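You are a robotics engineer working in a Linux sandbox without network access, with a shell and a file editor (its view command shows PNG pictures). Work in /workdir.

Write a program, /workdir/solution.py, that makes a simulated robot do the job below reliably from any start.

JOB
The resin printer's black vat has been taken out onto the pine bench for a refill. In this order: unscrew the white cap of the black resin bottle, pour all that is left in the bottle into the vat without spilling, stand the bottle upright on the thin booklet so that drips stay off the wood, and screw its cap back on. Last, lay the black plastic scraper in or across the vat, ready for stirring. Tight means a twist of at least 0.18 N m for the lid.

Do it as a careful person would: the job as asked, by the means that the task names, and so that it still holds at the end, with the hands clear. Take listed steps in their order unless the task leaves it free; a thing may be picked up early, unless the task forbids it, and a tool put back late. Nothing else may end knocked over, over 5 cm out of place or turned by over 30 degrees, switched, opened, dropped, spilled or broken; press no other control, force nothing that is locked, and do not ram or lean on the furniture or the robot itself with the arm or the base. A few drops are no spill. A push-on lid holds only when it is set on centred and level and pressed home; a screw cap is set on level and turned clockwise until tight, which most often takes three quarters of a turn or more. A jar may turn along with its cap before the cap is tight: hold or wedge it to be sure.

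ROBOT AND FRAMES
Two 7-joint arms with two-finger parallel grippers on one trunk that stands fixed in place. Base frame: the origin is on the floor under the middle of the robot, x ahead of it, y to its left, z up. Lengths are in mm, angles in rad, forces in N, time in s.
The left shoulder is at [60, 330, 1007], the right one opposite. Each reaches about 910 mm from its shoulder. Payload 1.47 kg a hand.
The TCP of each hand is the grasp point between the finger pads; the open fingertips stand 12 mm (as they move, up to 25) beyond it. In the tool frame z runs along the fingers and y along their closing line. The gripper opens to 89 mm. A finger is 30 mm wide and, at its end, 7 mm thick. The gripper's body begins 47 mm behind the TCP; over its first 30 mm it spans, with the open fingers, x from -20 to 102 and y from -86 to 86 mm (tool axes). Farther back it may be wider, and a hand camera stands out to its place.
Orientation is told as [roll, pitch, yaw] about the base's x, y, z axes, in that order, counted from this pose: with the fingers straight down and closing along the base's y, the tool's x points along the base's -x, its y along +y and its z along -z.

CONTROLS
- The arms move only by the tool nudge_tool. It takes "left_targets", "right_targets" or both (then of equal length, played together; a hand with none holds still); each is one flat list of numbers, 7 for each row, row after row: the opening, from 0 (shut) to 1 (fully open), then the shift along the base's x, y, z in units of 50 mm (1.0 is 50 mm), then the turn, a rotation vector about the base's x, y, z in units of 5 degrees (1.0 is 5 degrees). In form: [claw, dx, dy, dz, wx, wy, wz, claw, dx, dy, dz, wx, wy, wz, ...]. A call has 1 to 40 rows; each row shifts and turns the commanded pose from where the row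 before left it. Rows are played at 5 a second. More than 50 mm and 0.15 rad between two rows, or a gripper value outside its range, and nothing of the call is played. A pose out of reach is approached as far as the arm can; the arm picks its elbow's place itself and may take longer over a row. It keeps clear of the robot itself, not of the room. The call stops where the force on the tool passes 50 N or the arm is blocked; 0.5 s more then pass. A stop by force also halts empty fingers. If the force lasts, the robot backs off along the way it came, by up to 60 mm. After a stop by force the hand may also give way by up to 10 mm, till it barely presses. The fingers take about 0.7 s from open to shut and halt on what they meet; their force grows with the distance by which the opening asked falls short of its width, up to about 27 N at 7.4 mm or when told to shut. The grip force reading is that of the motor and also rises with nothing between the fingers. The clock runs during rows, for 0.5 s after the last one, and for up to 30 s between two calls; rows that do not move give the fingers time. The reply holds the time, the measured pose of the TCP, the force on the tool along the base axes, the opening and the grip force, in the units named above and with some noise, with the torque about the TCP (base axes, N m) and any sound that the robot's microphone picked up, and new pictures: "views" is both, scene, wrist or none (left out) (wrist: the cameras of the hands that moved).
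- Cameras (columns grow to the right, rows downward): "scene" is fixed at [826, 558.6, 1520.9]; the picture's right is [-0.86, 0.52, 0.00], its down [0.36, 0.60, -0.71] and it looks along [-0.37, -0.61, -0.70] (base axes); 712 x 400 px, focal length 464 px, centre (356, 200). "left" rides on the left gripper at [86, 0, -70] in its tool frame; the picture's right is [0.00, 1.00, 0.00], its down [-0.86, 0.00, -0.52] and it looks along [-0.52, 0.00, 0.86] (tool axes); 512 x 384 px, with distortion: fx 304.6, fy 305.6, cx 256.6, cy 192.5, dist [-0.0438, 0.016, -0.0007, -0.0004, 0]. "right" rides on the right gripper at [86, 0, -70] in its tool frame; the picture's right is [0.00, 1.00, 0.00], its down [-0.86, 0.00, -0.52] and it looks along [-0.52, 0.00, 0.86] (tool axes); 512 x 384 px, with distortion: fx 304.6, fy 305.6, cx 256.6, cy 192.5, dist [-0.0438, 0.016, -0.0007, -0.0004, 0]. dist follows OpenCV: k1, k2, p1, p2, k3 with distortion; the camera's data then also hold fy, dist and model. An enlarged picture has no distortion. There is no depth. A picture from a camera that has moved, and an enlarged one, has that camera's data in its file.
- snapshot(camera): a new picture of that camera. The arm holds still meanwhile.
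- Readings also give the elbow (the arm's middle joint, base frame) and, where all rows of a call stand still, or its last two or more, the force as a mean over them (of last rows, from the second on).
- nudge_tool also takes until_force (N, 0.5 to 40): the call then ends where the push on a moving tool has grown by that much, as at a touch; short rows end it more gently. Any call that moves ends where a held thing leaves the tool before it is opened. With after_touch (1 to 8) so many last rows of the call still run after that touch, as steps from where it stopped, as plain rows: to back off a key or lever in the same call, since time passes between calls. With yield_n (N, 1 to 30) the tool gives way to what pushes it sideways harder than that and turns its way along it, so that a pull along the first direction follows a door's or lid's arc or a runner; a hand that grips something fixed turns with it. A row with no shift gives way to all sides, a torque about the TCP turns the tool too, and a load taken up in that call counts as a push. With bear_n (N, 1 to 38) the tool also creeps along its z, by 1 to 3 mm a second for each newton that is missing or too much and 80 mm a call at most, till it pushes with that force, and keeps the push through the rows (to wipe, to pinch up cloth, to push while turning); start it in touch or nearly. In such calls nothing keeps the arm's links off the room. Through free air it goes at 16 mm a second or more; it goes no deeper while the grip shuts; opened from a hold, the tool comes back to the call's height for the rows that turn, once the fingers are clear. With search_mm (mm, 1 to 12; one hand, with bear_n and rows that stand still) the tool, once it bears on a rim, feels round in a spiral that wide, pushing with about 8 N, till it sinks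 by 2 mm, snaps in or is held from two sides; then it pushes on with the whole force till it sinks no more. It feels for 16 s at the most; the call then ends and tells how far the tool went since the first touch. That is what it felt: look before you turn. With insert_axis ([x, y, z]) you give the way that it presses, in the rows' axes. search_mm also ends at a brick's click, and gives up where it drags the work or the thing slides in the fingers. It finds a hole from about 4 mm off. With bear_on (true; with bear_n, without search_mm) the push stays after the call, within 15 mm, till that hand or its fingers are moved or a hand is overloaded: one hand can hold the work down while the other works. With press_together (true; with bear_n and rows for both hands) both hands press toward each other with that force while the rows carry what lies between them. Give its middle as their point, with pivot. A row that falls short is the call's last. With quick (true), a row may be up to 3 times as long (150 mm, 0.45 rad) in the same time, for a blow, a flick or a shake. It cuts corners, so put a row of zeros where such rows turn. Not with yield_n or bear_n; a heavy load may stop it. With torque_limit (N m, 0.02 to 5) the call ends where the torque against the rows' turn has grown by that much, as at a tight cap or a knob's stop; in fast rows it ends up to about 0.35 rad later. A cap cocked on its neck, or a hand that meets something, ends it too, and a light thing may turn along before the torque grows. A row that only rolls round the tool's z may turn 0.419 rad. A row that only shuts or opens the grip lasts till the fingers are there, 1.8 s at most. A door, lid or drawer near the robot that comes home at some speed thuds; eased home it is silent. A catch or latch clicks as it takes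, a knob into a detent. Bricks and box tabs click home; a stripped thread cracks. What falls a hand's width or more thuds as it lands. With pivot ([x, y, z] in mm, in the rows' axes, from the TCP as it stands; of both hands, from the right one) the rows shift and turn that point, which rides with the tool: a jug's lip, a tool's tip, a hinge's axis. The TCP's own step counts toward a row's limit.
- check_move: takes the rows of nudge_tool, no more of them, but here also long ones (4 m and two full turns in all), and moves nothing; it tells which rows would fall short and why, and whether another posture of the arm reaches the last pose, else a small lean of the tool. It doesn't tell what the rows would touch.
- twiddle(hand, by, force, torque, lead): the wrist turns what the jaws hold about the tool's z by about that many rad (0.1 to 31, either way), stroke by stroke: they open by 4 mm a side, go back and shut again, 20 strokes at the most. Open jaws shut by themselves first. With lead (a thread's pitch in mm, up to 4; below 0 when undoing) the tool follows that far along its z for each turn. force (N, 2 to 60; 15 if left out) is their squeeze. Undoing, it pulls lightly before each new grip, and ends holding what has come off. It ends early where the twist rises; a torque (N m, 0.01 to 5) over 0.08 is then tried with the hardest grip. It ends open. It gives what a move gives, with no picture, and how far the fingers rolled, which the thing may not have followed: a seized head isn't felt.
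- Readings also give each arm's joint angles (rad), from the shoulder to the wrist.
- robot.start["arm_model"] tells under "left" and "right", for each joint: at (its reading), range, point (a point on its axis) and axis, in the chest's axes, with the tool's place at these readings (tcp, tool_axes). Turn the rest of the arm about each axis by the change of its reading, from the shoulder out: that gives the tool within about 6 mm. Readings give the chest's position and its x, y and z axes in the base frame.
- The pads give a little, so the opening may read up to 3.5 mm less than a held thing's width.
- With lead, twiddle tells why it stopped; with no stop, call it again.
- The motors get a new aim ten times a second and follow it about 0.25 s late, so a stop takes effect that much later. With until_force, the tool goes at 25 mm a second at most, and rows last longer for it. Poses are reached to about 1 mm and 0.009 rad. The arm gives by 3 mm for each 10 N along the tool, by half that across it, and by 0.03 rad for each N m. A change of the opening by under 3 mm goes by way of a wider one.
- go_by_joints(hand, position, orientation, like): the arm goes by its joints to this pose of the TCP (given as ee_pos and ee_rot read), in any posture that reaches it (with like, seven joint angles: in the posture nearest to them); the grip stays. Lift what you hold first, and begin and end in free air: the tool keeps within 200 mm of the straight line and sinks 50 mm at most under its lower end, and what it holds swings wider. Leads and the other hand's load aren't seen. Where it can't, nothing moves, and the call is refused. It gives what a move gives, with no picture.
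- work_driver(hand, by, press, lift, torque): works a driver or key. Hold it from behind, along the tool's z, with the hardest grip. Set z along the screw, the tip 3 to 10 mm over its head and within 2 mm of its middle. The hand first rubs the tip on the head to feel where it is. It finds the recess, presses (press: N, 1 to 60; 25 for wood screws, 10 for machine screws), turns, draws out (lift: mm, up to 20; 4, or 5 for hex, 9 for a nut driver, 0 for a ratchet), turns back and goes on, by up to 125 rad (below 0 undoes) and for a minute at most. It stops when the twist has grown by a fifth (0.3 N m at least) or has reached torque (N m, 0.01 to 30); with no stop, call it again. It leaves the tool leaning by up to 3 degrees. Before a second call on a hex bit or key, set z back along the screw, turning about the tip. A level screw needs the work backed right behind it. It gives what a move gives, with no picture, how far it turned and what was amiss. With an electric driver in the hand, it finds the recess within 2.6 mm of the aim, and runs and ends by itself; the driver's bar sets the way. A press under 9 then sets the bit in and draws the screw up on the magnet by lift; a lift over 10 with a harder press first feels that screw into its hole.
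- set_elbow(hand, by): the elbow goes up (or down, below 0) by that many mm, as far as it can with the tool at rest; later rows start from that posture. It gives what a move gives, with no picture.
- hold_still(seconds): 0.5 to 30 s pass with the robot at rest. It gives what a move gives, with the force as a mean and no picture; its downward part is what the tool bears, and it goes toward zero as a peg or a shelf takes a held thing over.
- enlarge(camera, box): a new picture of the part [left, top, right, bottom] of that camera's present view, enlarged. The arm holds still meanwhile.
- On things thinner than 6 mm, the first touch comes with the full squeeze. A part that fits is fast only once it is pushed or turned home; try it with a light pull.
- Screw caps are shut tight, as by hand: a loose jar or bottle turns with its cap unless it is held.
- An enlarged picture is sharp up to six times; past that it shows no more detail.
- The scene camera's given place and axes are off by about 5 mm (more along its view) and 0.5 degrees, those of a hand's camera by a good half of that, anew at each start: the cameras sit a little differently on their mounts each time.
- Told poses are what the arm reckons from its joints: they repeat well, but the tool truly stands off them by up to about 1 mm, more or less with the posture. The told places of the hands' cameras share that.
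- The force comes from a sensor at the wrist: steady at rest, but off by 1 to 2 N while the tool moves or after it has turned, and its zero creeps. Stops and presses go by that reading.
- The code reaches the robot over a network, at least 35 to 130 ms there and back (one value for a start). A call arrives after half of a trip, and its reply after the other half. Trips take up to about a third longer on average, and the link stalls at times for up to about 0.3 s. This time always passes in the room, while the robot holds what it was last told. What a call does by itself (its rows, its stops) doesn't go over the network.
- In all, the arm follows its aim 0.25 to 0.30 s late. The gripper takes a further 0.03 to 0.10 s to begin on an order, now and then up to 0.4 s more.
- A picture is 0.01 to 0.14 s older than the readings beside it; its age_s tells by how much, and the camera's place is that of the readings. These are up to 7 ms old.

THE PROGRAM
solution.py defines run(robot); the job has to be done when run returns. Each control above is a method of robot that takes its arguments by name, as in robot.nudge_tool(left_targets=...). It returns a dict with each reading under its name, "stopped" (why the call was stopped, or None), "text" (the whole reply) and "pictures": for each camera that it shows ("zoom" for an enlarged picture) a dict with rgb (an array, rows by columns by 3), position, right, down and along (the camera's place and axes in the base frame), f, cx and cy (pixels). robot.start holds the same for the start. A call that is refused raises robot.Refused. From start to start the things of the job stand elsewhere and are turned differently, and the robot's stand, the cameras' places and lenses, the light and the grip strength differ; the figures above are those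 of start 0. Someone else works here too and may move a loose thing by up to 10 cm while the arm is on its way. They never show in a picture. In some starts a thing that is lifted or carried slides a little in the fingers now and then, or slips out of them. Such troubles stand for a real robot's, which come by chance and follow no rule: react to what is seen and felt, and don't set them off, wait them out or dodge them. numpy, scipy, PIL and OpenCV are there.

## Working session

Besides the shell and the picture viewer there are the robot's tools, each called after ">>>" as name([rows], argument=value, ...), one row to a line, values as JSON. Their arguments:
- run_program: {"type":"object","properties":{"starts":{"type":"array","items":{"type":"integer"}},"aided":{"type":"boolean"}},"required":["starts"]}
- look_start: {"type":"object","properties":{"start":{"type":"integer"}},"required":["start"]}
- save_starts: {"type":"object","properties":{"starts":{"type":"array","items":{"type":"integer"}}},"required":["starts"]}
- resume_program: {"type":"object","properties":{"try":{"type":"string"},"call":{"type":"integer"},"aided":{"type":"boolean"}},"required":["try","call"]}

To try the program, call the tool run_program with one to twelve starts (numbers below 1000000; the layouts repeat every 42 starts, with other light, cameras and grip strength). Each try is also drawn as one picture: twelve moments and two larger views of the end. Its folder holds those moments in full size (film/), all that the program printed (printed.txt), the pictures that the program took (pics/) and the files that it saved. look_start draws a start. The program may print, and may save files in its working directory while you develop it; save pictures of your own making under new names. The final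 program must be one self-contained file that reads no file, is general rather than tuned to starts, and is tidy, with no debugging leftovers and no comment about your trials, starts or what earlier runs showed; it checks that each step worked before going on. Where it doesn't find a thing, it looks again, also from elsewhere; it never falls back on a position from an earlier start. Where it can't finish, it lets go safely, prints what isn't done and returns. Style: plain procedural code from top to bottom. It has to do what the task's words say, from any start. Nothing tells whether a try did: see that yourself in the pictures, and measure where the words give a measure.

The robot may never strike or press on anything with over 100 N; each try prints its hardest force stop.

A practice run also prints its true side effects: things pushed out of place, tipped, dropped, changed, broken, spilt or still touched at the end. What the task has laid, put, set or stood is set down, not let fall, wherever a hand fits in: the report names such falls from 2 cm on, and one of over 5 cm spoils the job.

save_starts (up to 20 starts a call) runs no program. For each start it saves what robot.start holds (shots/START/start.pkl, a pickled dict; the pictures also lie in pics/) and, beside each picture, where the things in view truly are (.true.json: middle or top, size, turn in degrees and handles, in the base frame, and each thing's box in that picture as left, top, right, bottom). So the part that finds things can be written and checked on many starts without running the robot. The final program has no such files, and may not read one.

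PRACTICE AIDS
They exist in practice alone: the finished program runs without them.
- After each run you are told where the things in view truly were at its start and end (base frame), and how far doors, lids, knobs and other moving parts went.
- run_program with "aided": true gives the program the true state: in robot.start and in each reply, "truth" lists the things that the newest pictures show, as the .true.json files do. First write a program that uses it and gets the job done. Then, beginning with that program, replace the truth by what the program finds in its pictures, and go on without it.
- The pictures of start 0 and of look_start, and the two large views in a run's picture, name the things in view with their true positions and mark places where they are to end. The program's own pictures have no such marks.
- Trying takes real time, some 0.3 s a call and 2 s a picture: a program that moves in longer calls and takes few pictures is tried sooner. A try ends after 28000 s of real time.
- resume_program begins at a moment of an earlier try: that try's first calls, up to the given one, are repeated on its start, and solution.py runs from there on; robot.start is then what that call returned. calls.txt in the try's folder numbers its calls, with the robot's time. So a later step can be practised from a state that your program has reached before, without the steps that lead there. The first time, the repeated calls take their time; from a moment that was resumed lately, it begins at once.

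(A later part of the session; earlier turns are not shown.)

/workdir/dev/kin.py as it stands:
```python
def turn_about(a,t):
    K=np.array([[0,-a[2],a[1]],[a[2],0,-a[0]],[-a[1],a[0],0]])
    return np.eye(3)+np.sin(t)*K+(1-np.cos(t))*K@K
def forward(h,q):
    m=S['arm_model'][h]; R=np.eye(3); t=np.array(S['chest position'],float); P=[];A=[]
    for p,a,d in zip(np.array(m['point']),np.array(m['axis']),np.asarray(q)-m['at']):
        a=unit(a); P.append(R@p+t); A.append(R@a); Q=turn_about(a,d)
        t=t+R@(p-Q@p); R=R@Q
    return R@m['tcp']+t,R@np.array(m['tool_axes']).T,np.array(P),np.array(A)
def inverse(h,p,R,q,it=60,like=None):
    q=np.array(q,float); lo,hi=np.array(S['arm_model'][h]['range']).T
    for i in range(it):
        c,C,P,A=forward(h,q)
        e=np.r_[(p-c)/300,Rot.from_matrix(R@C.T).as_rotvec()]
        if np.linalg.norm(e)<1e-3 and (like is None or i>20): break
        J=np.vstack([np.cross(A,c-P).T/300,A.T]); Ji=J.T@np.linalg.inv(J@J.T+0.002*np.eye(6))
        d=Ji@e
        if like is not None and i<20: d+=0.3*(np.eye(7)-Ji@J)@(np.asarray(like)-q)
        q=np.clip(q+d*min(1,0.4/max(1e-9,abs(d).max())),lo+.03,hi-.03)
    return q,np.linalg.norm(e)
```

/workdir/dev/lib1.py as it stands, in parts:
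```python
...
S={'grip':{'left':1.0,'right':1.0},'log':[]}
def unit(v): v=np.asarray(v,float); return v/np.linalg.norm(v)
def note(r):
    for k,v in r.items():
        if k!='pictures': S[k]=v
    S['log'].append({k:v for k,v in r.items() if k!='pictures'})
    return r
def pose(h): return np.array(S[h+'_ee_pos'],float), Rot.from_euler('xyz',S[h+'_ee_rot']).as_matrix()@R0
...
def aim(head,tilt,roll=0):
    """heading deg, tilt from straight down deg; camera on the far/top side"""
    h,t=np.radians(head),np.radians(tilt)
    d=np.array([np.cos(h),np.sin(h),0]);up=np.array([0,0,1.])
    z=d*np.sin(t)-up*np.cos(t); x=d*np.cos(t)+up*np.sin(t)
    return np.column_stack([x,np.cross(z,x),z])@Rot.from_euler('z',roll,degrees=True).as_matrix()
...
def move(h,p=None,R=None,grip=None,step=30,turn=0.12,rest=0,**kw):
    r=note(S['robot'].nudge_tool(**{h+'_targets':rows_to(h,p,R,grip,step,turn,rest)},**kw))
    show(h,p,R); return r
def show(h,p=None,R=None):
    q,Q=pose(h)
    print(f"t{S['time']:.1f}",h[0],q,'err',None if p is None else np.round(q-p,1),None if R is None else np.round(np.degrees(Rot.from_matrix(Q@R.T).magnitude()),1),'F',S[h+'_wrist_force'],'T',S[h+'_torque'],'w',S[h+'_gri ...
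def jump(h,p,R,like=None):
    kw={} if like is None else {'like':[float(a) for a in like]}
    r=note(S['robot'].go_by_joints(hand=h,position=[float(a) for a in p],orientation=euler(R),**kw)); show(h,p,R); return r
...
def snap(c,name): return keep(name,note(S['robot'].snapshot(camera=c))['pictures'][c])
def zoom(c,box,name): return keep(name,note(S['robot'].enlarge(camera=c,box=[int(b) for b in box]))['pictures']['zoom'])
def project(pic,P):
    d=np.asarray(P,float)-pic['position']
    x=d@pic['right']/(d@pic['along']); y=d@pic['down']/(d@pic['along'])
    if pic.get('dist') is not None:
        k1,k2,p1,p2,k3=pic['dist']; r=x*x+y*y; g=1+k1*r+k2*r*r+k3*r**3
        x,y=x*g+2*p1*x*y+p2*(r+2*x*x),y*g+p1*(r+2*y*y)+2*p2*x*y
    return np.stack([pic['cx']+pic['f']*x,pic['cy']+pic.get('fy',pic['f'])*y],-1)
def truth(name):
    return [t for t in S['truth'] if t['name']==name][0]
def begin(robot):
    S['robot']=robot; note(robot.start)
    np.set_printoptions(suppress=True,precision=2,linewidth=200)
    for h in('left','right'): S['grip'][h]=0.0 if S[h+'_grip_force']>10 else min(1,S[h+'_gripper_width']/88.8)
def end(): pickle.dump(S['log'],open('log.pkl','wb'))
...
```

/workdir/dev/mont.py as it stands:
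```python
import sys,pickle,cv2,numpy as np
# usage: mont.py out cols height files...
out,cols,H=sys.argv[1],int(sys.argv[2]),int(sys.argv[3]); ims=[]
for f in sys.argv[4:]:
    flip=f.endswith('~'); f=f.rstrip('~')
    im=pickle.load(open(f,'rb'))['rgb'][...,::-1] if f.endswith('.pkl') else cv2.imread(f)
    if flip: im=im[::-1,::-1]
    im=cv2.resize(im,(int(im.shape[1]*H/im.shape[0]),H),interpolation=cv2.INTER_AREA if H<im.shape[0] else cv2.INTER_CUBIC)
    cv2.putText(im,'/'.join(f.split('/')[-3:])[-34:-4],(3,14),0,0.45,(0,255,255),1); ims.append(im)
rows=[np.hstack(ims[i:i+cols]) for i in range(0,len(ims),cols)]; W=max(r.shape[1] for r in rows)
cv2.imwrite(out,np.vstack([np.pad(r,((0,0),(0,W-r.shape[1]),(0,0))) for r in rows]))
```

```bash
cd /workdir; cat > dev/lib2.py <<'E'
UP=np.array([0,0,1.])
SH={'left':np.array([60,330,1007.]),'right':np.array([60,-330,1007.])}
def head(h,p): return np.degrees(np.arctan2(p[1]-SH[h][1],p[0]-SH[h][0]))
def tr(*names):
    for t in S['truth']:
        if t['name'] in names: print('      #',t['name'],t['centre'],t['yaw'],t['tilt'])
def grip(h,g,rest=0):
    S['grip'][h]=g
    r=note(S['robot'].nudge_tool(**{h+'_targets':[g,0,0,0,0,0,0]*(1+rest)})); show(h); extra(r)
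def extra(r):
    for l in r['text'].split('\n'):
        if not l.startswith(('left_','right_','chest','time','left joints','right joints')): print('      >',l)
def swing(h,ang,about,dz=0,n=None,**kw):
    p,R=pose(h); n=n or int(np.ceil(abs(ang)/6))
    r=note(S['robot'].nudge_tool(**{h+'_targets':[S['grip'][h],0,0,dz/n/50,0,0,ang/n/5]*n},pivot=[float(a) for a in np.asarray(about)-p],**kw)); show(h); extra(r); return r
def still(h,t=1):
    r=note(S['robot'].hold_still(seconds=t)); show(h); extra(r)
def zs(P,half,name):
    sc=S['sc']; u,v=project(sc,P); w=half*1.78
    u=np.clip(u,w,712-w); v=np.clip(v,half,400-half)
    return zoom('scene',[u-w,v-half,u+w,v+half],name)
E
cat > dev/e2.py <<'E'
def run(robot):
    begin(robot); S['sc']=robot.start['pictures']['scene']
    b=np.array(truth('resin bottle')['centre']); b[2]=868
    jump('left',[450,400,1150],aim(0,0),like=[0,-0.2,0,1.8,0,1.5,0])
    jump('right',[600,-100,1000],aim(38,80),like=[0.4,0.3,-0.1,2.1,2.6,0.9,-2.7])
    R=aim(head('right',b)+14,80); d=unit(R[:,2]*[1,1,0])
    move('right',b-d*110+UP*30,R); snap('right','r_pre')
    move('right',b-d*60,R); move('right',b,R,step=10); snap('right','r_at')
    grip('right',0,2); tr('resin bottle'); still('right')
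    move('right',b+UP*50,step=10); still('right'); tr('resin bottle')
    M=np.array([620,50,918.]); R=aim(head('right',M)+18,80)
    move('right',M,R,step=15); snap('right','r_hold'); tr('resin bottle','lid')
    zs(M+UP*50,90,'z_hold')
    hd=head('right',M)+18
    C=np.array(truth('lid')['centre']); top=C[2]+8
    L=np.array([C[0],C[1],top+23.5-15])
    move('left',L+UP*60,aim(hd-40,0),grip=0.6); snap('left','l_pre')
    move('left',L,step=8,until_force=5); zs(M+UP*50,90,'z_both'); snap('right','r_both')
    for k in range(7):
        still('left',.5)
        grip('left',0,1); tr('resin bottle','lid')
        if k==0:
            snap('left','l_cap')
            for i in range(4): swing('left',2,L,n=2); tr('resin bottle','lid')
            swing('left',72,L,dz=0.6)
        else: swing('left',80,L,dz=0.6)
        tr('resin bottle','lid'); z0=pose('left')[0]; f0=S['left_wrist_force'][2]
        r=move('left',z0+UP*2,step=1,rest=2); tr('resin bottle','lid')
        if abs(S['left_wrist_force'][2]-f0)<1.5: print('off',k); break
        move('left',z0); L[2]=z0[2]
        grip('left',0.52); swing('left',-80,L)
    move('left',z0+UP*40,step=5,until_force=6); tr('resin bottle','lid')
    snap('left','l_off'); snap('right','r_off'); zs(M+UP*80,40,'z_off'); still('right')
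    end()
E
cat dev/lib1.py dev/lib2.py dev/e2.py > solution.py
```

```text
(no output)
```

>>> run_program(starts=[23], aided=true)

```text
start 23: the program ran to its end; ended at 83 s after 54 calls; force stops 0; side effects: resin bottle is still touched; resin bottle/cap is still touched; picture: runs/004_start23/film.png
truly, at the start (base frame, mm): resin bottle middle [764.0, 184.0, 859.0], turned -147.0 degrees; resin vat middle [620.0, 50.0, 795.0], turned 90.0 degrees; booklet middle [865.0, -215.0, 782.0], turned 121.0 degrees; plastic scraper middle [842.0, -20.0, 786.0], turned -120.0 degrees
truly, at the end (base frame, mm): resin bottle middle [620.0, 50.0, 910.0], turned -145.0 degrees; resin vat middle [620.0, 50.0, 795.0], turned 90.0 degrees; booklet middle [865.0, -215.0, 782.0], turned 121.0 degrees; plastic scraper middle [842.0, -20.0, 786.0], turned -120.0 degrees; lid middle [620.0, 51.0, 1027.0], turned 175.0 degrees; wash and cure station door middle [951.0, 52.0, 1127.0], turned to 0.0 degrees (shut 0.0, open 110.0); wash and cure station mode dial middle [939.0, 150.0, 844.0], turned to -0.0 degrees (shut 0.0, open 70.0); wash and cure station power switch middle [945.0, -60.0, 826.0], turned to -7.0 degrees (shut -7.0, open 7.0); plywood card middle [737.0, 372.0, 806.0], turned 1.0 degrees; plywood card middle [740.0, 373.0, 802.0], turned 1.0 degrees; plywood card middle [740.0, 373.0, 798.0], turned -1.0 degrees; plywood card middle [737.0, 372.0, 790.0], turned -1.0 degrees; plywood card middle [738.0, 371.0, 786.0], turned 0.0 degrees; plywood card middle [740.0, 374.0, 794.0], turned 0.0 degrees; plywood card middle [740.0, 372.0, 782.0], turned 1.0 degrees
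truly, parts that move: tile case front clasp turns from 0 (shut) to 60 (open) degrees: -0 at the start, -0 to -0 on the way, -0 at the end; wash and cure station power switch turns from -7 (shut) to 7 (open) degrees: -7 at the start, -7 to -7 on the way, -7 at the end; wash and cure station start button slides from 0 (shut) to 3 (open) mm: -0 at the start, -0 to -0 on the way, -0 at the end; wash and cure station door turns from 0 (shut) to 110 (open) degrees: 0 at the start, 0 to 0 on the way, 0 at the end; wash and cure station mode dial turns from 0 (shut) to 70 (open) degrees: -0 at the start, -0 to -0 on the way, -0 at the end; resin printer print button slides from 0 (shut) to 3 (open) mm: -0 at the start, -0 to -0 on the way, -0 at the end
0.02, -0.01] w 46.1 0.1 q [0.34, 0.57, 0.2, 1.16, -0.11, 1.43, 0.73] 
t61.7 l [ 619.4   49.7 1005.6] err None None F [0.2, -0.6, 0.1] T [0.07, 0.02, -0.01] w 35.1 27.5 q [0.34, 0.57, 0.2, 1.16, -0.11, 1.43, 0.73] 
      # resin bottle [620.0, 50.0, 910.0] -145.0 1
      # lid [621.0, 50.0, 986.0] 15.0 1
t65.1 l [ 620.    49.  1005.8] err None None F [0.8, -0.5, 2.2] T [-0.06, 0.13, -0.04] w 35.1 27.7 q [0.48, 0.57, -0.03, 1.15, 0.02, 1.43, 2.06] 
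      # resin bottle [620.0, 50.0, 909.0] -145.0 0
      # lid [620.0, 51.0, 986.0] 95.0 1
t66.5 l [ 620.3   49.  1006.7] err [ 0.3  0.  -1.1] None F [1.4, -0.9, 0.3] T [-0.01, 0.11, 0.0] w 35.1 27.9 q [0.48, 0.56, -0.03, 1.15, 0.02, 1.43, 2.05] 
      # resin bottle [620.0, 50.0, 910.0] -145.0 0
      # lid [620.0, 51.0, 987.0] 95.0 1
t67.3 l [ 620.2   48.9 1006.4] err [ 0.2 -0.1  0.6] None F [1.5, -1.0, 0.5] T [-0.01, 0.13, -0.02] w 35.1 27.3 q [0.48, 0.56, -0.03, 1.15, 0.02, 1.43, 2.05] 
t68.3 l [ 620.2   48.9 1006.3] err None None F [-0.3, 0.0, 0.9] T [0.01, -0.06, -0.02] w 46.4 0.1 q [0.48, 0.56, -0.03, 1.15, 0.02, 1.43, 2.06] 
t71.7 l [ 618.8   49.7 1006.1] err None None F [0.0, 0.1, -0.2] T [-0.01, -0.01, 0.0] w 46.4 0.0 q [0.35, 0.56, 0.18, 1.16, -0.1, 1.43, 0.72] 
t72.7 l [ 618.9   49.7 1006.6] err None None F [-0.3, 0.0, -0.2] T [0.0, -0.06, 0.0] w 46.4 0.0 q [0.35, 0.56, 0.18, 1.16, -0.1, 1.43, 0.73] 
t73.9 l [ 618.9   49.7 1006.6] err None None F [-0.2, -0.2, 0.1] T [0.04, -0.03, 0.0] w 35.1 27.9 q [0.35, 0.56, 0.18, 1.16, -0.1, 1.43, 0.73] 
      # resin bottle [620.0, 50.0, 910.0] -145.0 1
      # lid [621.0, 50.0, 987.0] 95.0 1
t77.4 l [ 620.5   49.  1006.9] err None None F [0.7, -0.8, 1.5] T [-0.01, -0.08, -0.03] w 35.1 28.1 q [0.49, 0.56, -0.04, 1.15, 0.02, 1.43, 2.06] 
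      # resin bottle [620.0, 50.0, 910.0] -145.0 1
      # lid [620.0, 51.0, 987.0] 175.0 1
t78.8 l [ 620.7   49.  1008.7] err [ 0.2  0.  -0.2] None F [0.7, -1.0, 0.8] T [-0.04, -0.05, -0.02] w 35.1 27.4 q [0.49, 0.56, -0.04, 1.15, 0.02, 1.43, 2.06] 
      # resin bottle [620.0, 50.0, 910.0] -145.0 1
      # lid [621.0, 51.0, 989.0] 175.0 1
off 3
t81.0 l [ 620.5   49.3 1046.2] err [ 0.   0.3 -0.7] None F [-0.1, 0.3, 0.0] T [-0.05, -0.02, 0.0] w 35.1 28.2 q [0.49, 0.59, -0.04, 0.99, 0.03, 1.56, 2.06] 
      # resin bottle [620.0, 50.0, 910.0] -145.0 1
      # lid [620.0, 51.0, 1026.0] 175.0 1
t82.8 r [620.4  49.8 917.8] err None None F [0.2, 0.1, -2.3] T [0.2, -0.18, 0.03] w 69.3 27.7 q [0.73, 0.46, -0.25, 2.02, 2.57, 0.83, -2.69]
```

```bash
cd /workdir/runs/004_start23; head -52 printed.txt | sed 's/err None None//' | cut -c1-170; python3 /workdir/dev/mont.py /tmp/a.png 3 330 r_pre.pkl r_at.pkl z_both.pkl r_both.pkl l_cap.pkl z_off.pkl l_off.pkl r_off.pkl l_pre.pkl
```

```text
t3.2 l [ 449.7  400.1 1150.3] err [-0.3  0.1  0.3] 0.3 F [1.3, -1.5, -3.3] T [0.24, 0.21, 0.08] w 88.7 0.0 q [-0.04, -0.24, -0.12, 1.76, -0.03, 1.62, -0.15] 
t7.1 r [ 600.5 -100.5  999.4] err [ 0.5 -0.5 -0.6] 0.1 F [0.1, 0.0, -1.0] T [0.18, -0.19, 0.03] w 88.7 0.1 q [0.7, 0.03, -0.39, 2.33, 2.57, 0.69, -2.73] 
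t9.5 r [693.2 100.  898.7] err [-0.3  0.4  0.7] 0.2 F [0.1, -0.4, -0.8] T [0.21, -0.17, 0.06] w 88.7 0.1 q [0.72, 0.74, -0.23, 1.62, 2.6, 0.72, -2.61] 
t10.6 r [725.  137.7 868. ] err [-0.5 -0.2  0. ] 0.2 F [0.2, 0.1, -0.7] T [0.18, -0.15, 0.04] w 88.7 0.0 q [0.72, 0.96, -0.22, 1.34, 2.62, 0.65, -2.57] 
t12.8 r [764.5 183.7 868. ] err [ 0.5 -0.3  0. ] 0.4 F [0.3, 0.0, -0.8] T [0.17, -0.15, 0.07] w 88.7 0.1 q [0.72, 1.24, -0.24, 0.84, 2.51, 0.46, -2.37] 
t14.8 r [764.1 184.1 867.7]  F [0.2, 0.0, -0.9] T [0.19, -0.16, 0.05] w 69.3 28.1 q [0.72, 1.24, -0.24, 0.84, 2.5, 0.46, -2.37] 
      # resin bottle [764.0, 184.0, 859.0] -147.0 0
t16.3 r [764.1 184.1 867.7]  F [0.1, 0.0, -1.0] T [0.19, -0.17, 0.03] w 69.3 27.8 q [0.72, 1.24, -0.24, 0.84, 2.5, 0.46, -2.37] 
t18.1 r [763.7 184.2 917.2] err [-0.3  0.2 -0.8] None F [-0.1, 0.1, -2.3] T [0.18, -0.17, 0.02] w 69.3 27.5 q [0.73, 1.14, -0.24, 0.88, 2.42, 0.42, -2.29] 
t19.7 r [764.  184.  917.7]  F [0.0, 0.0, -2.1] T [0.19, -0.16, 0.03] w 69.3 27.6 q [0.73, 1.14, -0.24, 0.88, 2.42, 0.42, -2.29] 
      # resin bottle [764.0, 185.0, 909.0] -147.0 0
t23.1 r [619.8  49.2 918.6] err [-0.2 -0.8  0.6] 0.4 F [0.0, -0.1, -2.2] T [0.2, -0.16, 0.04] w 69.3 27.7 q [0.73, 0.46, -0.25, 2.02, 2.57, 0.84, -2.7] 
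      # resin bottle [620.0, 50.0, 910.0] -145.0 0
      # lid [620.0, 50.0, 985.0] -145.0 0
t26.8 l [ 619.1   50.1 1061.3] err [-0.9  0.1 -0.2] 0.3 F [1.2, -1.6, -3.7] T [0.24, 0.18, 0.07] w 52.8 0.1 q [0.37, 0.61, 0.18, 0.92, -0.1, 1.61, 0.72] 
t29.8 l [ 619.8   50.1 1002. ] err [-0.2  0.1  0.5] None F [-0.1, 0.1, 0.3] T [-0.02, -0.01, 0.0] w 52.8 0.1 q [0.35, 0.56, 0.18, 1.18, -0.1, 1.41, 0.72] 
t31.1 l [ 619.9   49.9 1001.7]  F [0.0, 0.1, 0.2] T [-0.02, 0.0, 0.0] w 52.8 0.0 q [0.35, 0.56, 0.18, 1.18, -0.1, 1.41, 0.72] 
t32.5 l [ 619.9   49.9 1001.8]  F [-0.1, 0.4, 0.3] T [-0.04, 0.0, 0.0] w 35.1 27.8 q [0.35, 0.56, 0.18, 1.18, -0.1, 1.41, 0.72] 
      # resin bottle [620.0, 50.0, 910.0] -145.0 0
      # lid [620.0, 50.0, 984.0] -145.0 0
t33.5 l [ 619.8   50.  1001.8]  F [-0.4, 0.5, -0.1] T [-0.01, -0.02, -0.33] w 35.1 27.7 q [0.35, 0.56, 0.17, 1.18, -0.1, 1.41, 0.74] 
      # resin bottle [620.0, 50.0, 910.0] -144.0 0
      # lid [620.0, 50.0, 984.0] -144.0 0
t34.5 l [ 619.7   50.  1001.6]  F [-1.0, 0.5, -0.1] T [0.01, -0.09, -0.33] w 35.1 28.0 q [0.36, 0.56, 0.17, 1.18, -0.09, 1.41, 0.78] 
      # resin bottle [620.0, 50.0, 909.0] -145.0 0
      # lid [620.0, 50.0, 984.0] -142.0 0
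t35.5 l [ 619.9   50.1 1001.5]  F [-0.9, 0.4, 0.2] T [0.02, 0.03, -0.32] w 35.1 27.3 q [0.36, 0.57, 0.16, 1.17, -0.09, 1.42, 0.81] 
      # resin bottle [620.0, 50.0, 909.0] -145.0 0
      # lid [620.0, 50.0, 984.0] -140.0 0
t36.5 l [ 619.7   50.3 1001.6]  F [-0.8, 0.4, -0.1] T [0.02, -0.01, -0.3] w 35.1 28.1 q [0.36, 0.56, 0.16, 1.17, -0.09, 1.42, 0.85] 
      # resin bottle [620.0, 50.0, 909.0] -145.0 0
      # lid [620.0, 50.0, 984.0] -138.0 0
t39.5 l [ 619.8   49.7 1002.8]  F [0.1, 0.6, 1.7] T [-0.08, 0.1, -0.02] w 35.1 27.6 q [0.49, 0.56, -0.05, 1.16, 0.03, 1.42, 2.05] 
      # resin bottle [620.0, 50.0, 910.0] -145.0 0
      # lid [620.0, 50.0, 985.0] -65.0 0
t40.9 l [ 619.7   49.7 1003.5] err [-0.1  0.  -1.3] None F [0.4, 0.2, -0.9] T [-0.03, -0.01, -0.01] w 35.1 27.4 q [0.49, 0.56, -0.05, 1.16, 0.03, 1.42, 2.05] 
      # resin bottle [620.0, 50.0, 911.0] -145.0 0
      # lid [620.0, 50.0, 986.0] -65.0 0
t41.7 l [ 619.8   49.6 1003.3] err [ 0.  -0.1  0.5] None F [0.7, 0.2, -2.0] T [-0.06, 0.1, 0.0] w 35.1 27.4 q [0.49, 0.56, -0.05, 1.16, 0.03, 1.42, 2.05] 
t43.2 l [ 620.2   49.3 1003.9]  F [-0.3, 0.3, 1.2] T [-0.05, -0.06, -0.03] w 46.1 0.0 q [0.5, 0.56, -0.05, 1.17, 0.02, 1.41, 2.06] 
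t46.6 l [ 619.2   49.6 1003.8]  F [0.1, -0.3, 0.1] T [0.04, 0.01, 0.0] w 46.1 0.1 q [0.36, 0.56, 0.16, 1.18, -0.09, 1.41, 0.71] 
t47.7 l [ 619.5   50.1 1003.9]  F [0.0, -0.2, 0.1] T [0.03, 0.0, 0.01] w 46.1 0.1 q [0.36, 0.56, 0.16, 1.18, -0.09, 1.41, 0.72] 
t48.9 l [ 619.5   50.  1004. ]  F [0.2, -0.6, -0.1] T [0.04, 0.01, 0.0] w 35.1 28.1 q [0.36, 0.56, 0.16, 1.18, -0.09, 1.41, 0.72] 
      # resin bottle [619.0, 50.0, 910.0] -145.0 1
      # lid [620.0, 50.0, 985.0] -65.0 1
t52.3 l [ 620.1   49.1 1004.8]  F [1.6, -0.1, 2.4] T [0.03, 0.06, -0.05] w 35.1 28.1 q [0.51, 0.56, -0.06, 1.16, 0.03, 1.43, 2.06] 
      # resin bottle [620.0, 50.0, 909.0] -145.0 0
      # lid [620.0, 50.0, 986.0] 15.0 0
t53.7 l [ 619.9   49.4 1005.6] err [-0.2  0.3 -1.2] None F [1.6, 0.2, 0.9] T [0.0, 0.05, -0.04] w 35.1 27.7 q [0.51, 0.56, -0.06, 1.15, 0.03, 1.43, 2.05] 
      # resin bottle [620.0, 50.0, 910.0] -145.0 0
      # lid [620.0, 50.0, 986.0] 15.0 0
t54.5 l [ 619.9   49.4 1005.5] err [-0.2  0.3  0.7] None F [1.4, 0.2, 0.3] T [-0.01, 0.04, -0.04] w 35.1 27.4 q [0.51, 0.56, -0.06, 1.15, 0.03, 1.43, 2.05] 
```

View /tmp/a.png

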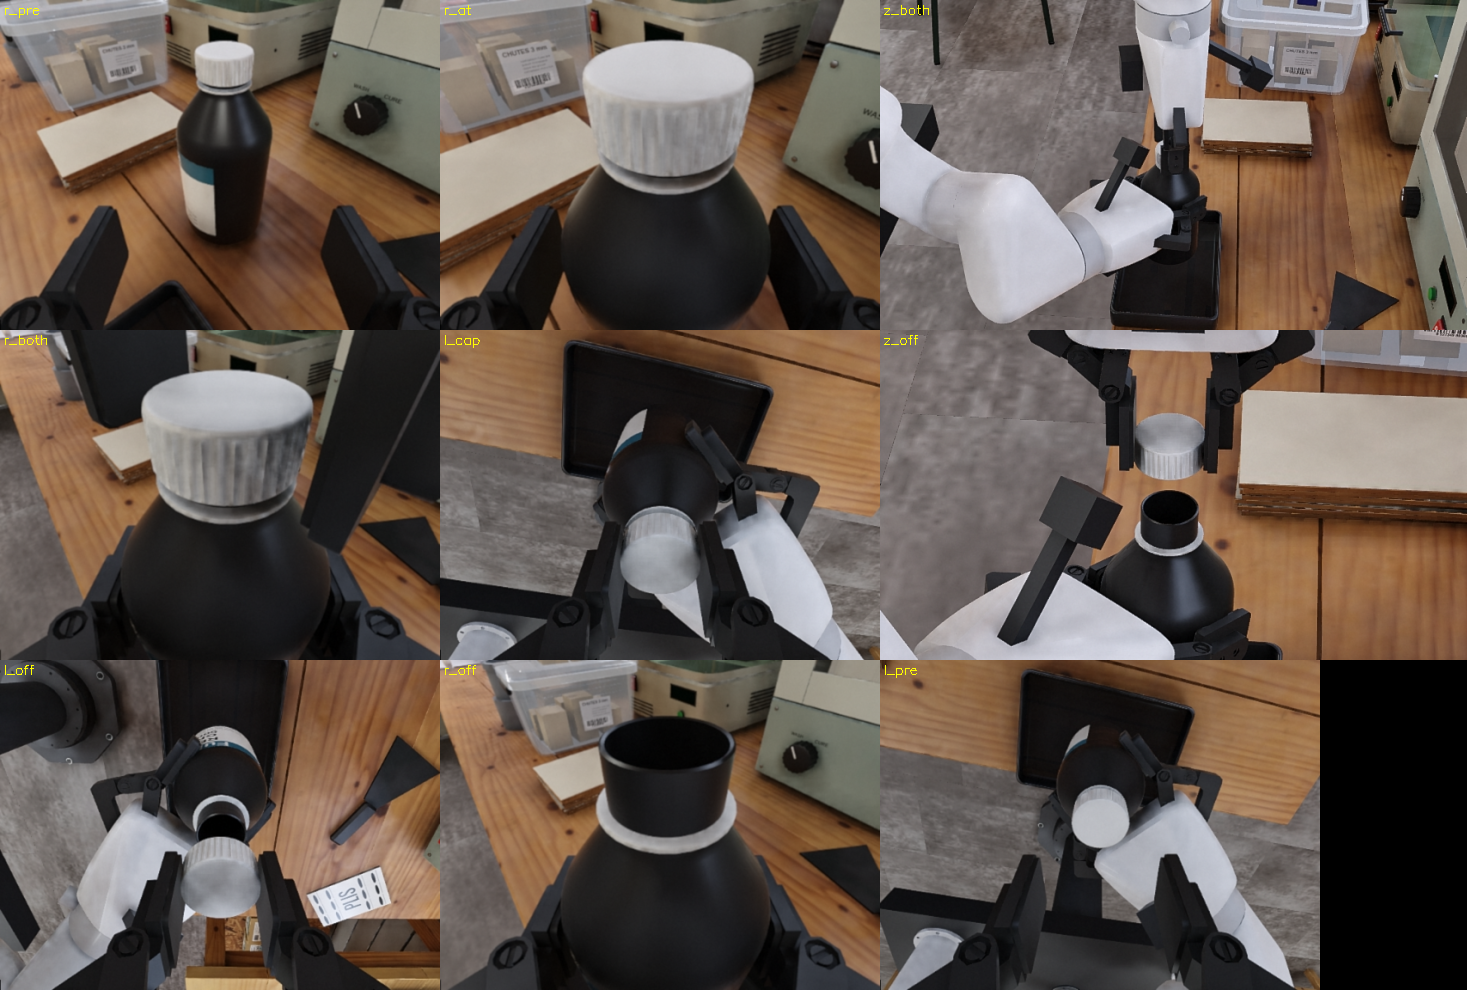

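```bash
cd /workdir; cat > dev/e3.py <<'E'
def run(robot):
    begin(robot); print(list(robot.start), list(robot.start['pictures'])); S['sc']=snap('scene','s0')
    R0_=pose('right')[1]
    move('left',[640,230,1050],aim(-10,0))
    move('left',[725,180,900]); move('left',[725,180,815])
    move('left',[725,180,795],step=2,until_force=3); snap('left','l_down'); tr('lid')
    grip('left',0.6); move('left',[725,180,900]); snap('left','l_up'); tr('lid')
    move('left',[520,380,1100])
    V=np.array([620,50.])
    a=R0_.T@UP
    ang=np.linspace(0,6.28,16); e1=np.array([0,1,0.]); e2=np.cross(a,e1)
    ring=np.cos(ang)[:,None]*e1+np.sin(ang)[:,None]*e2
    low=np.vstack([-88*a+36*ring,25*a+36*ring,70*a+15*ring,[[x,y,z] for x,z in((107,-90),(96,-68)) for y in(-14,14)],[[x,y,-62] for x in(-8,8) for y in(-82,82)]])
    def at(rho):
        R=R0_@Rot.from_euler('z',rho,degrees=True).as_matrix(); A=R@a
        lip=70*A+14*R[:,1]
        return np.r_[V-lip[:2],826-(low@R.T)[:,2].min()],R,lip
    for rho in(0,30,60,70,80,85,90,95,100,110,120,130,140,150):
        p,R,lip=at(rho); print('rho',rho,'tilt',np.degrees(np.arccos((R@a)[2])),'lip',p+lip)
        extra(move('right',p,R,step=8,turn=.06)); 
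        if rho in(80,90,100,120,140): zs([620,50,860],60,f'z{rho}'); snap('right',f'r{rho}')
        if rho>=60: still('right',3)
    still('right',8); zs([620,50,860],60,'z150')
    for rho in(120,90,60,30,0):
        p,R,lip=at(rho); move('right',p,R,step=15,turn=.12)
    still('right',2); snap('scene','s1'); print(S['truth'][:5])
    B=np.array([865,-215,872.]); R=aim(head('right',B)+14,80)
    move('right',[700,-150,925],aim(30,80)); move('right',B+UP*45,R); move('right',B+UP*8); snap('right','r_book')
    move('right',B-UP*8,step=2,until_force=3); tr('resin bottle'); still('right',.5)
    grip('right',1,1); tr('resin bottle'); snap('right','r_rel')
    move('right',B-unit(R[:,2]*[1,1,0])*90+UP*15,step=15); snap('right','r_back'); tr('resin bottle')
    move('right',[700,-200,1050]); end()
E
cat dev/lib1.py dev/lib2.py dev/e3.py > solution.py
```

```text
(no output)
```

>>> resume_program(try="runs/004_start23", call=54, aided=true)

```text
start 23: the program ran to its end; ended at 194 s after 66 calls; force stops 0; side effects: none; picture: runs/005_start23/film.png
truly, at the start (base frame, mm): resin bottle middle [764.0, 184.0, 859.0], turned -147.0 degrees; resin vat middle [620.0, 50.0, 795.0], turned 90.0 degrees; booklet middle [865.0, -215.0, 782.0], turned 121.0 degrees; plastic scraper middle [842.0, -20.0, 786.0], turned -120.0 degrees
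truly, at the end (base frame, mm): resin bottle middle [865.0, -215.0, 863.0], turned -174.0 degrees; resin vat middle [620.0, 50.0, 795.0], turned 90.0 degrees; booklet middle [865.0, -215.0, 782.0], turned 121.0 degrees; plastic scraper middle [842.0, -20.0, 786.0], turned -120.0 degrees; wooden tile middle [762.0, 543.0, 938.0], turned -8.0 degrees; tile case front clasp middle [806.0, 493.0, 966.0], turned to -0.0 degrees (shut 0.0, open 60.0); wash and cure station power switch middle [945.0, -60.0, 826.0], turned to -7.0 degrees (shut -7.0, open 7.0); wooden tile middle [769.0, 591.0, 938.0], turned -8.0 degrees; wash and cure station door middle [951.0, 52.0, 1127.0], turned to 0.0 degrees (shut 0.0, open 110.0); plywood card middle [737.0, 372.0, 806.0], turned 1.0 degrees; wooden tile middle [812.0, 536.0, 938.0], turned -8.0 degrees; clear tile case lid middle [815.0, 560.0, 973.0], turned -8.0 degrees; plywood card middle [740.0, 373.0, 802.0], turned 1.0 degrees; plywood card middle [740.0, 373.0, 798.0], turned -1.0 degrees; plywood card middle [740.0, 374.0, 794.0], turned 0.0 degrees; plywood card middle [737.0, 372.0, 790.0], turned -1.0 degrees
truly, parts that move: tile case front clasp turns from 0 (shut) to 60 (open) degrees: -0 at the start, -0 to -0 on the way, -0 at the end; wash and cure station power switch turns from -7 (shut) to 7 (open) degrees: -7 at the start, -7 to -7 on the way, -7 at the end; wash and cure station start button slides from 0 (shut) to 3 (open) mm: -0 at the start, -0 to -0 on the way, -0 at the end; wash and cure station door turns from 0 (shut) to 110 (open) degrees: 0 at the start, 0 to 0 on the way, 0 at the end; wash and cure station mode dial turns from 0 (shut) to 70 (open) degrees: -0 at the start, -0 to -0 on the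 way, -0 at the end; resin printer print button slides from 0 (shut) to 3 (open) mm: -0 at the start, -0 to -0 on the way, -0 at the end
3 F [0.1, -0.1, -1.8] T [0.22, -0.18, 0.02] w 69.3 26.7 q [0.75, 0.46, -0.25, 2.04, 2.6, 0.83, -2.72] 
t180.0 r [609.   58.5 913.9] err None None F [0.1, 0.0, -1.5] T [0.18, -0.16, 0.04] w 69.3 26.5 q [0.75, 0.45, -0.25, 2.04, 2.6, 0.83, -2.72] 
[{'name': 'resin bottle', 'centre': [609.0, 59.0, 906.0], 'size': [72.0, 72.0, 158.0], 'yaw': -145.0, 'tilt': 1, 'foot_top_z': [826.0, 985.0]}, {'name': 'resin vat', 'centre': [620.0, 50.0, 795.0], 'size': [200.0, 135.0, 30.0], 'yaw': 90.0, 'tilt': 0, 'foot_top_z': [780.0, 810.0]}, {'name': 'booklet', 'centre': [865.0, -215.0, 782.0], 'size': [100.0, 130.0, 4.0], 'yaw': 121.0, 'tilt': 0, 'foot_top_z': [780.0, 784.0]}, {'name': 'plastic scraper', 'centre': [842.0, -20.0, 786.0], 'size': [160.0, 90.0, 12.0], 'yaw': -120.0, 'tilt': 0, 'foot_top_z': [780.0, 792.0]}, {'name': 'lid', 'centre': [727.0, 180.0, 788.0], 'size': [36.0, 36.0, 16.0], 'yaw': 73.0, 'tilt': 0, 'foot_top_z': [780.0, 796.0]}]
t182.3 r [ 700.2 -150.6  925.7] err [ 0.2 -0.6  0.7] 0.3 F [0.0, 0.1, -1.5] T [0.16, -0.19, 0.0] w 69.3 26.5 q [0.57, 0.42, -0.4, 2.08, 2.67, 0.82, -2.7] 
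t184.1 r [ 865.6 -214.4  916.6] err [ 0.6  0.6 -0.4] 0.2 F [-0.1, 0.4, -1.3] T [0.14, -0.18, -0.03] w 69.3 27.0 q [0.4, 0.9, -0.42, 1.36, 2.61, 0.63, -2.41] 
t185.1 r [ 864.9 -215.2  880.2] err [-0.1 -0.2  0.2] None F [0.2, -0.2, -1.2] T [0.14, -0.14, 0.04] w 69.3 26.7 q [0.39, 0.96, -0.42, 1.36, 2.67, 0.68, -2.46] 
t187.3 r [ 865.1 -215.5  871.5] err [ 0.1 -0.5  7.5] None F [0.2, 0.0, 0.2] T [0.01, -0.05, 0.0] w 69.3 26.7 q [0.39, 0.98, -0.42, 1.35, 2.68, 0.69, -2.47] stopped in row 8 (right hand): the force on the tool changed by as much as was asked; the commanded pose now lies on the row's line, as far along as the tool got
      # resin bottle [865.0, -215.0, 863.0] -174.0 0
t188.4 r [ 865.  -215.5  871.5] err None None F [0.1, 0.0, 0.2] T [0.0, -0.05, 0.0] w 69.3 26.4 q [0.39, 0.98, -0.42, 1.35, 2.68, 0.69, -2.47] 
t189.8 r [ 865.  -215.5  871.5] err None None F [0.0, 0.0, -0.1] T [0.0, -0.02, 0.0] w 88.7 0.0 q [0.39, 0.98, -0.42, 1.35, 2.68, 0.69, -2.47] 
      # resin bottle [865.0, -215.0, 863.0] -174.0 0
t191.8 r [ 781.2 -248.3  886.7] err [-0.4  0.6 -0.3] None F [-0.1, -0.1, -0.3] T [0.03, -0.04, -0.01] w 88.7 0.1 q [0.43, 0.69, -0.45, 1.82, 2.67, 0.86, -2.59] 
      # resin bottle [865.0, -215.0, 863.0] -174.0 0
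t193.9 r [ 699.6 -201.1 1049.2] err [-0.4 -1.1 -0.8] None F [0.0, 0.0, 0.1] T [0.0, 0.02, 0.01] w 88.7 0.0 q [0.61, 0.16, -0.46, 2.04, 2.62, 0.5, -2.65]
```

```bash
cd /workdir/runs/005_start23; head -58 printed.txt | sed 's/err None None//; s/ q \[.*\]//' | cut -c1-150 | grep -v '^t.* r .*err' ; python3 /workdir/dev/mont.py /tmp/a.png 3 280 z80.pkl z90.pkl z100.pkl z120.pkl z140.pkl z150.pkl r100.pkl r120.pkl r140.pkl l_up.pkl r_book.pkl r_back.pkl; tail -3 calls.txt
```

```text
['stopped', 'text', 'time', 'left_ee_pos', 'left_ee_rot', 'left_wrist_force', 'left_mean force', 'left_torque', 'left_gripper_width', 'left_grip_force
t86.5 l [ 639.3  228.3 1049.9] err [-0.7 -1.7 -0.1] 0.0 F [0.2, -0.7, -1.3] T [0.1, 0.03, 0.02] w 35.1 28.0 
t89.1 l [725.5 180.4 900.9] err [0.5 0.4 0.9] None F [0.4, -0.2, -1.1] T [0.03, 0.05, 0.02] w 35.1 27.8 
t90.3 l [725.9 180.2 817.2] err [0.9 0.2 2.2] None F [0.6, -0.4, 0.0] T [0.05, 0.07, 0.02] w 35.1 27.8 
t92.3 l [724.9 179.7 807.7] err [-0.1 -0.3 12.7] None F [-0.3, -0.1, 0.4] T [0.01, -0.05, -0.01] w 35.1 27.7 stopped in row 7 (left hand): the force o
      # lid [727.0, 180.0, 788.0] 73.0 1
t94.2 l [724.9 179.8 806.7]  F [-0.3, -0.3, -0.1] T [0.05, -0.04, 0.0] w 53.1 0.1 
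t95.6 l [723.8 180.5 899.2] err [-1.2  0.5 -0.8] None F [-0.2, -0.3, -0.6] T [0.05, -0.03, 0.0] w 53.1 0.0 
      # lid [727.0, 180.0, 788.0] 73.0 0
t98.7 l [ 519.7  379.6 1099.9] err [-0.3 -0.4 -0.1] None F [-0.2, -0.4, -0.3] T [0.06, -0.03, 0.0] w 53.1 0.1 
rho 0 tilt 1.4787793334710982e-06 lip [620.    50.   984.04]
rho 30 tilt 29.494340573004873 lip [620.    50.   974.37]
rho 60 tilt 58.9127762280709 lip [620.    50.   926.34]
t108.0 r [572.8  97.1 902. ]  F [0.2, 0.0, -2.3] T [0.15, -0.23, 0.07] w 69.3 28.3 
rho 70 tilt 68.68309819742277 lip [620.   50.  905.8]
t112.8 r [572.3 102.  893.7]  F [0.0, 0.0, -2.2] T [0.13, -0.24, 0.05] w 69.3 27.6 
rho 80 tilt 78.42460195183693 lip [620.    50.   896.07]
t117.7 r [572.  103.3 895.2]  F [0.2, 0.0, -2.5] T [0.15, -0.24, 0.07] w 69.3 27.8 
rho 85 tilt 83.28147546519915 lip [620.    50.   890.29]
t122.4 r [574.3 103.8 896.2]  F [0.1, 0.1, -2.2] T [0.12, -0.23, 0.04] w 69.3 27.4 
rho 90 tilt 88.1269676754329 lip [620.    50.   883.97]
t127.1 r [574.8 104.  895.1]  F [0.3, 0.1, -2.2] T [0.11, -0.21, 0.07] w 69.3 28.1 
rho 95 tilt 92.95905627932129 lip [620.    50.   878.49]
t131.7 r [576.9 104.2 895.9]  F [0.3, 0.3, -2.2] T [0.11, -0.21, 0.04] w 69.3 27.1 
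rho 100 tilt 97.77526056226975 lip [620.    50.   872.54]
t136.5 r [579.1 104.4 895.4]  F [0.2, 0.4, -2.1] T [0.09, -0.21, 0.02] w 69.3 27.3 
rho 110 tilt 107.3469141577423 lip [620.    50.   859.43]
t141.2 r [585.  101.5 893.9]  F [0.3, 0.3, -1.7] T [0.1, -0.2, 0.05] w 69.3 26.9 
rho 120 tilt 116.8061189038668 lip [620.    50.   845.03]
t146.1 r [591.4  98.5 888.4]  F [0.1, 0.3, -1.5] T [0.07, -0.18, 0.02] w 69.3 26.8 
rho 130 tilt 126.09270606845537 lip [620.    50.   836.27]
t150.9 r [599.8  95.1 887.5]  F [0.3, 0.4, -1.3] T [0.05, -0.15, 0.05] w 69.3 26.9 
rho 140 tilt 135.09852830353987 lip [620.    50.   840.87]
t156.0 r [607.7  88.6 899.4]  F [0.5, 0.5, -1.6] T [0.08, -0.18, 0.05] w 69.3 26.8 
rho 150 tilt 143.61361759469068 lip [620.   50.  844.6]
t160.8 r [617.3  83.1 907.2]  F [0.2, 0.3, -1.0] T [0.0, -0.13, 0.04] w 69.3 26.8 
t169.4 r [617.3  83.1 907.2]  F [0.3, 0.2, -1.0] T [0.0, -0.12, 0.05] w 69.3 26.4 
t180.0 r [609.   58.5 913.9]  F [0.1, 0.0, -1.5] T [0.18, -0.16, 0.04] w 69.3 26.5 
[{'name': 'resin bottle', 'centre': [609.0, 59.0, 906.0], 'size': [72.0, 72.0, 158.0], 'yaw': -145.0, 'tilt': 1, 'foot_top_z': [826.0, 985.0]}, {'name
118 191.8 s nudge_tool
119 191.9 s snapshot
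120 193.9 s nudge_tool
```

View /tmp/a.png

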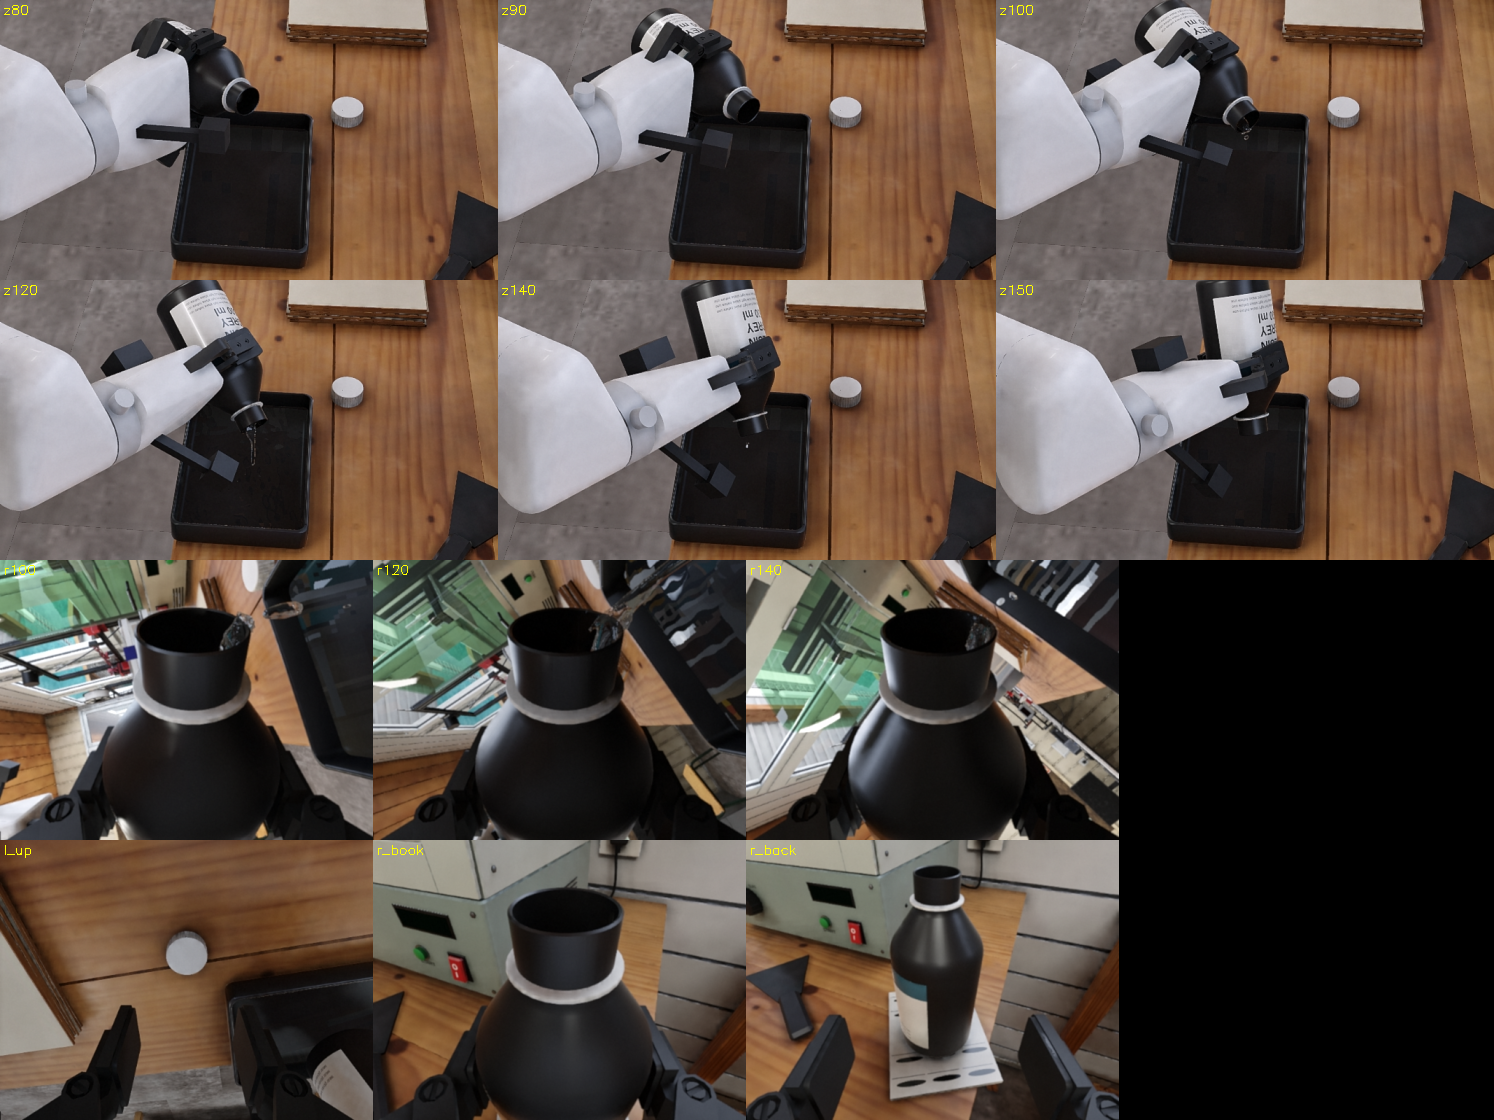

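```bash
cd /workdir
cat > dev/e4.py <<'E'
def rel(h,d,n=1,**kw):
    r=note(S['robot'].nudge_tool(**{h+'_targets':[S['grip'][h],*[float(a)/n/50 for a in d],0,0,0]*n},**kw)); show(h); extra(r); return r
def run(robot):
    begin(robot); S['sc']=snap('scene','s0')
    th=40
    def at(c,hd):
        R=aim(hd,th); return c-R@np.array([-15,0,23.5]),R
    c=np.array([727,180,782.]); p,R=at(c,head('right',c))
    jump('right',[640,0,1000],aim(30,th),like=[.5,.3,0,1.6,0,.6,0])
    move('right',p+UP*60,R,grip=.6); snap('right','r_cap0'); move('right',p,R,step=10); grip('right',0,1); snap('right','r_cap1'); tr('lid')
    move('right',p+UP*200,step=20)
    B=np.array([865,-215,944.]); hd=head('right',B); A=28
    p,R=at(B,hd+A); move('right',p+UP*50-unit(R[:,2]*[1,1,0])*50,R); snap('right','r_neck0'); move('right',p+UP*8,R,step=15);  snap('right','r_neck1'); snap('scene','s1'); tr('lid','resin bottle')
    rel('right',[0,0,-20],20,until_force=2); tr('lid','resin bottle'); zs(B-UP*60,60,'z_on')
    for k in range(8):
        if k: grip('right',0,1)
        tr('lid','resin bottle')
        r=swing('right',-2*A,np.r_[B[:2],pose('right')[0][2]],n=14,bear_n=12,insert_axis=[0,0,-1],torque_limit=0.3)
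        tr('lid','resin bottle')
        if r['stopped']: break
        grip('right',.54); swing('right',2*A,np.r_[B[:2],pose('right')[0][2]])
    zs(B-UP*60,60,'z_end'); snap('right','r_end')
    end()
E
cat dev/lib1.py dev/lib2.py dev/e4.py > solution.py
```

```text
(no output)
```

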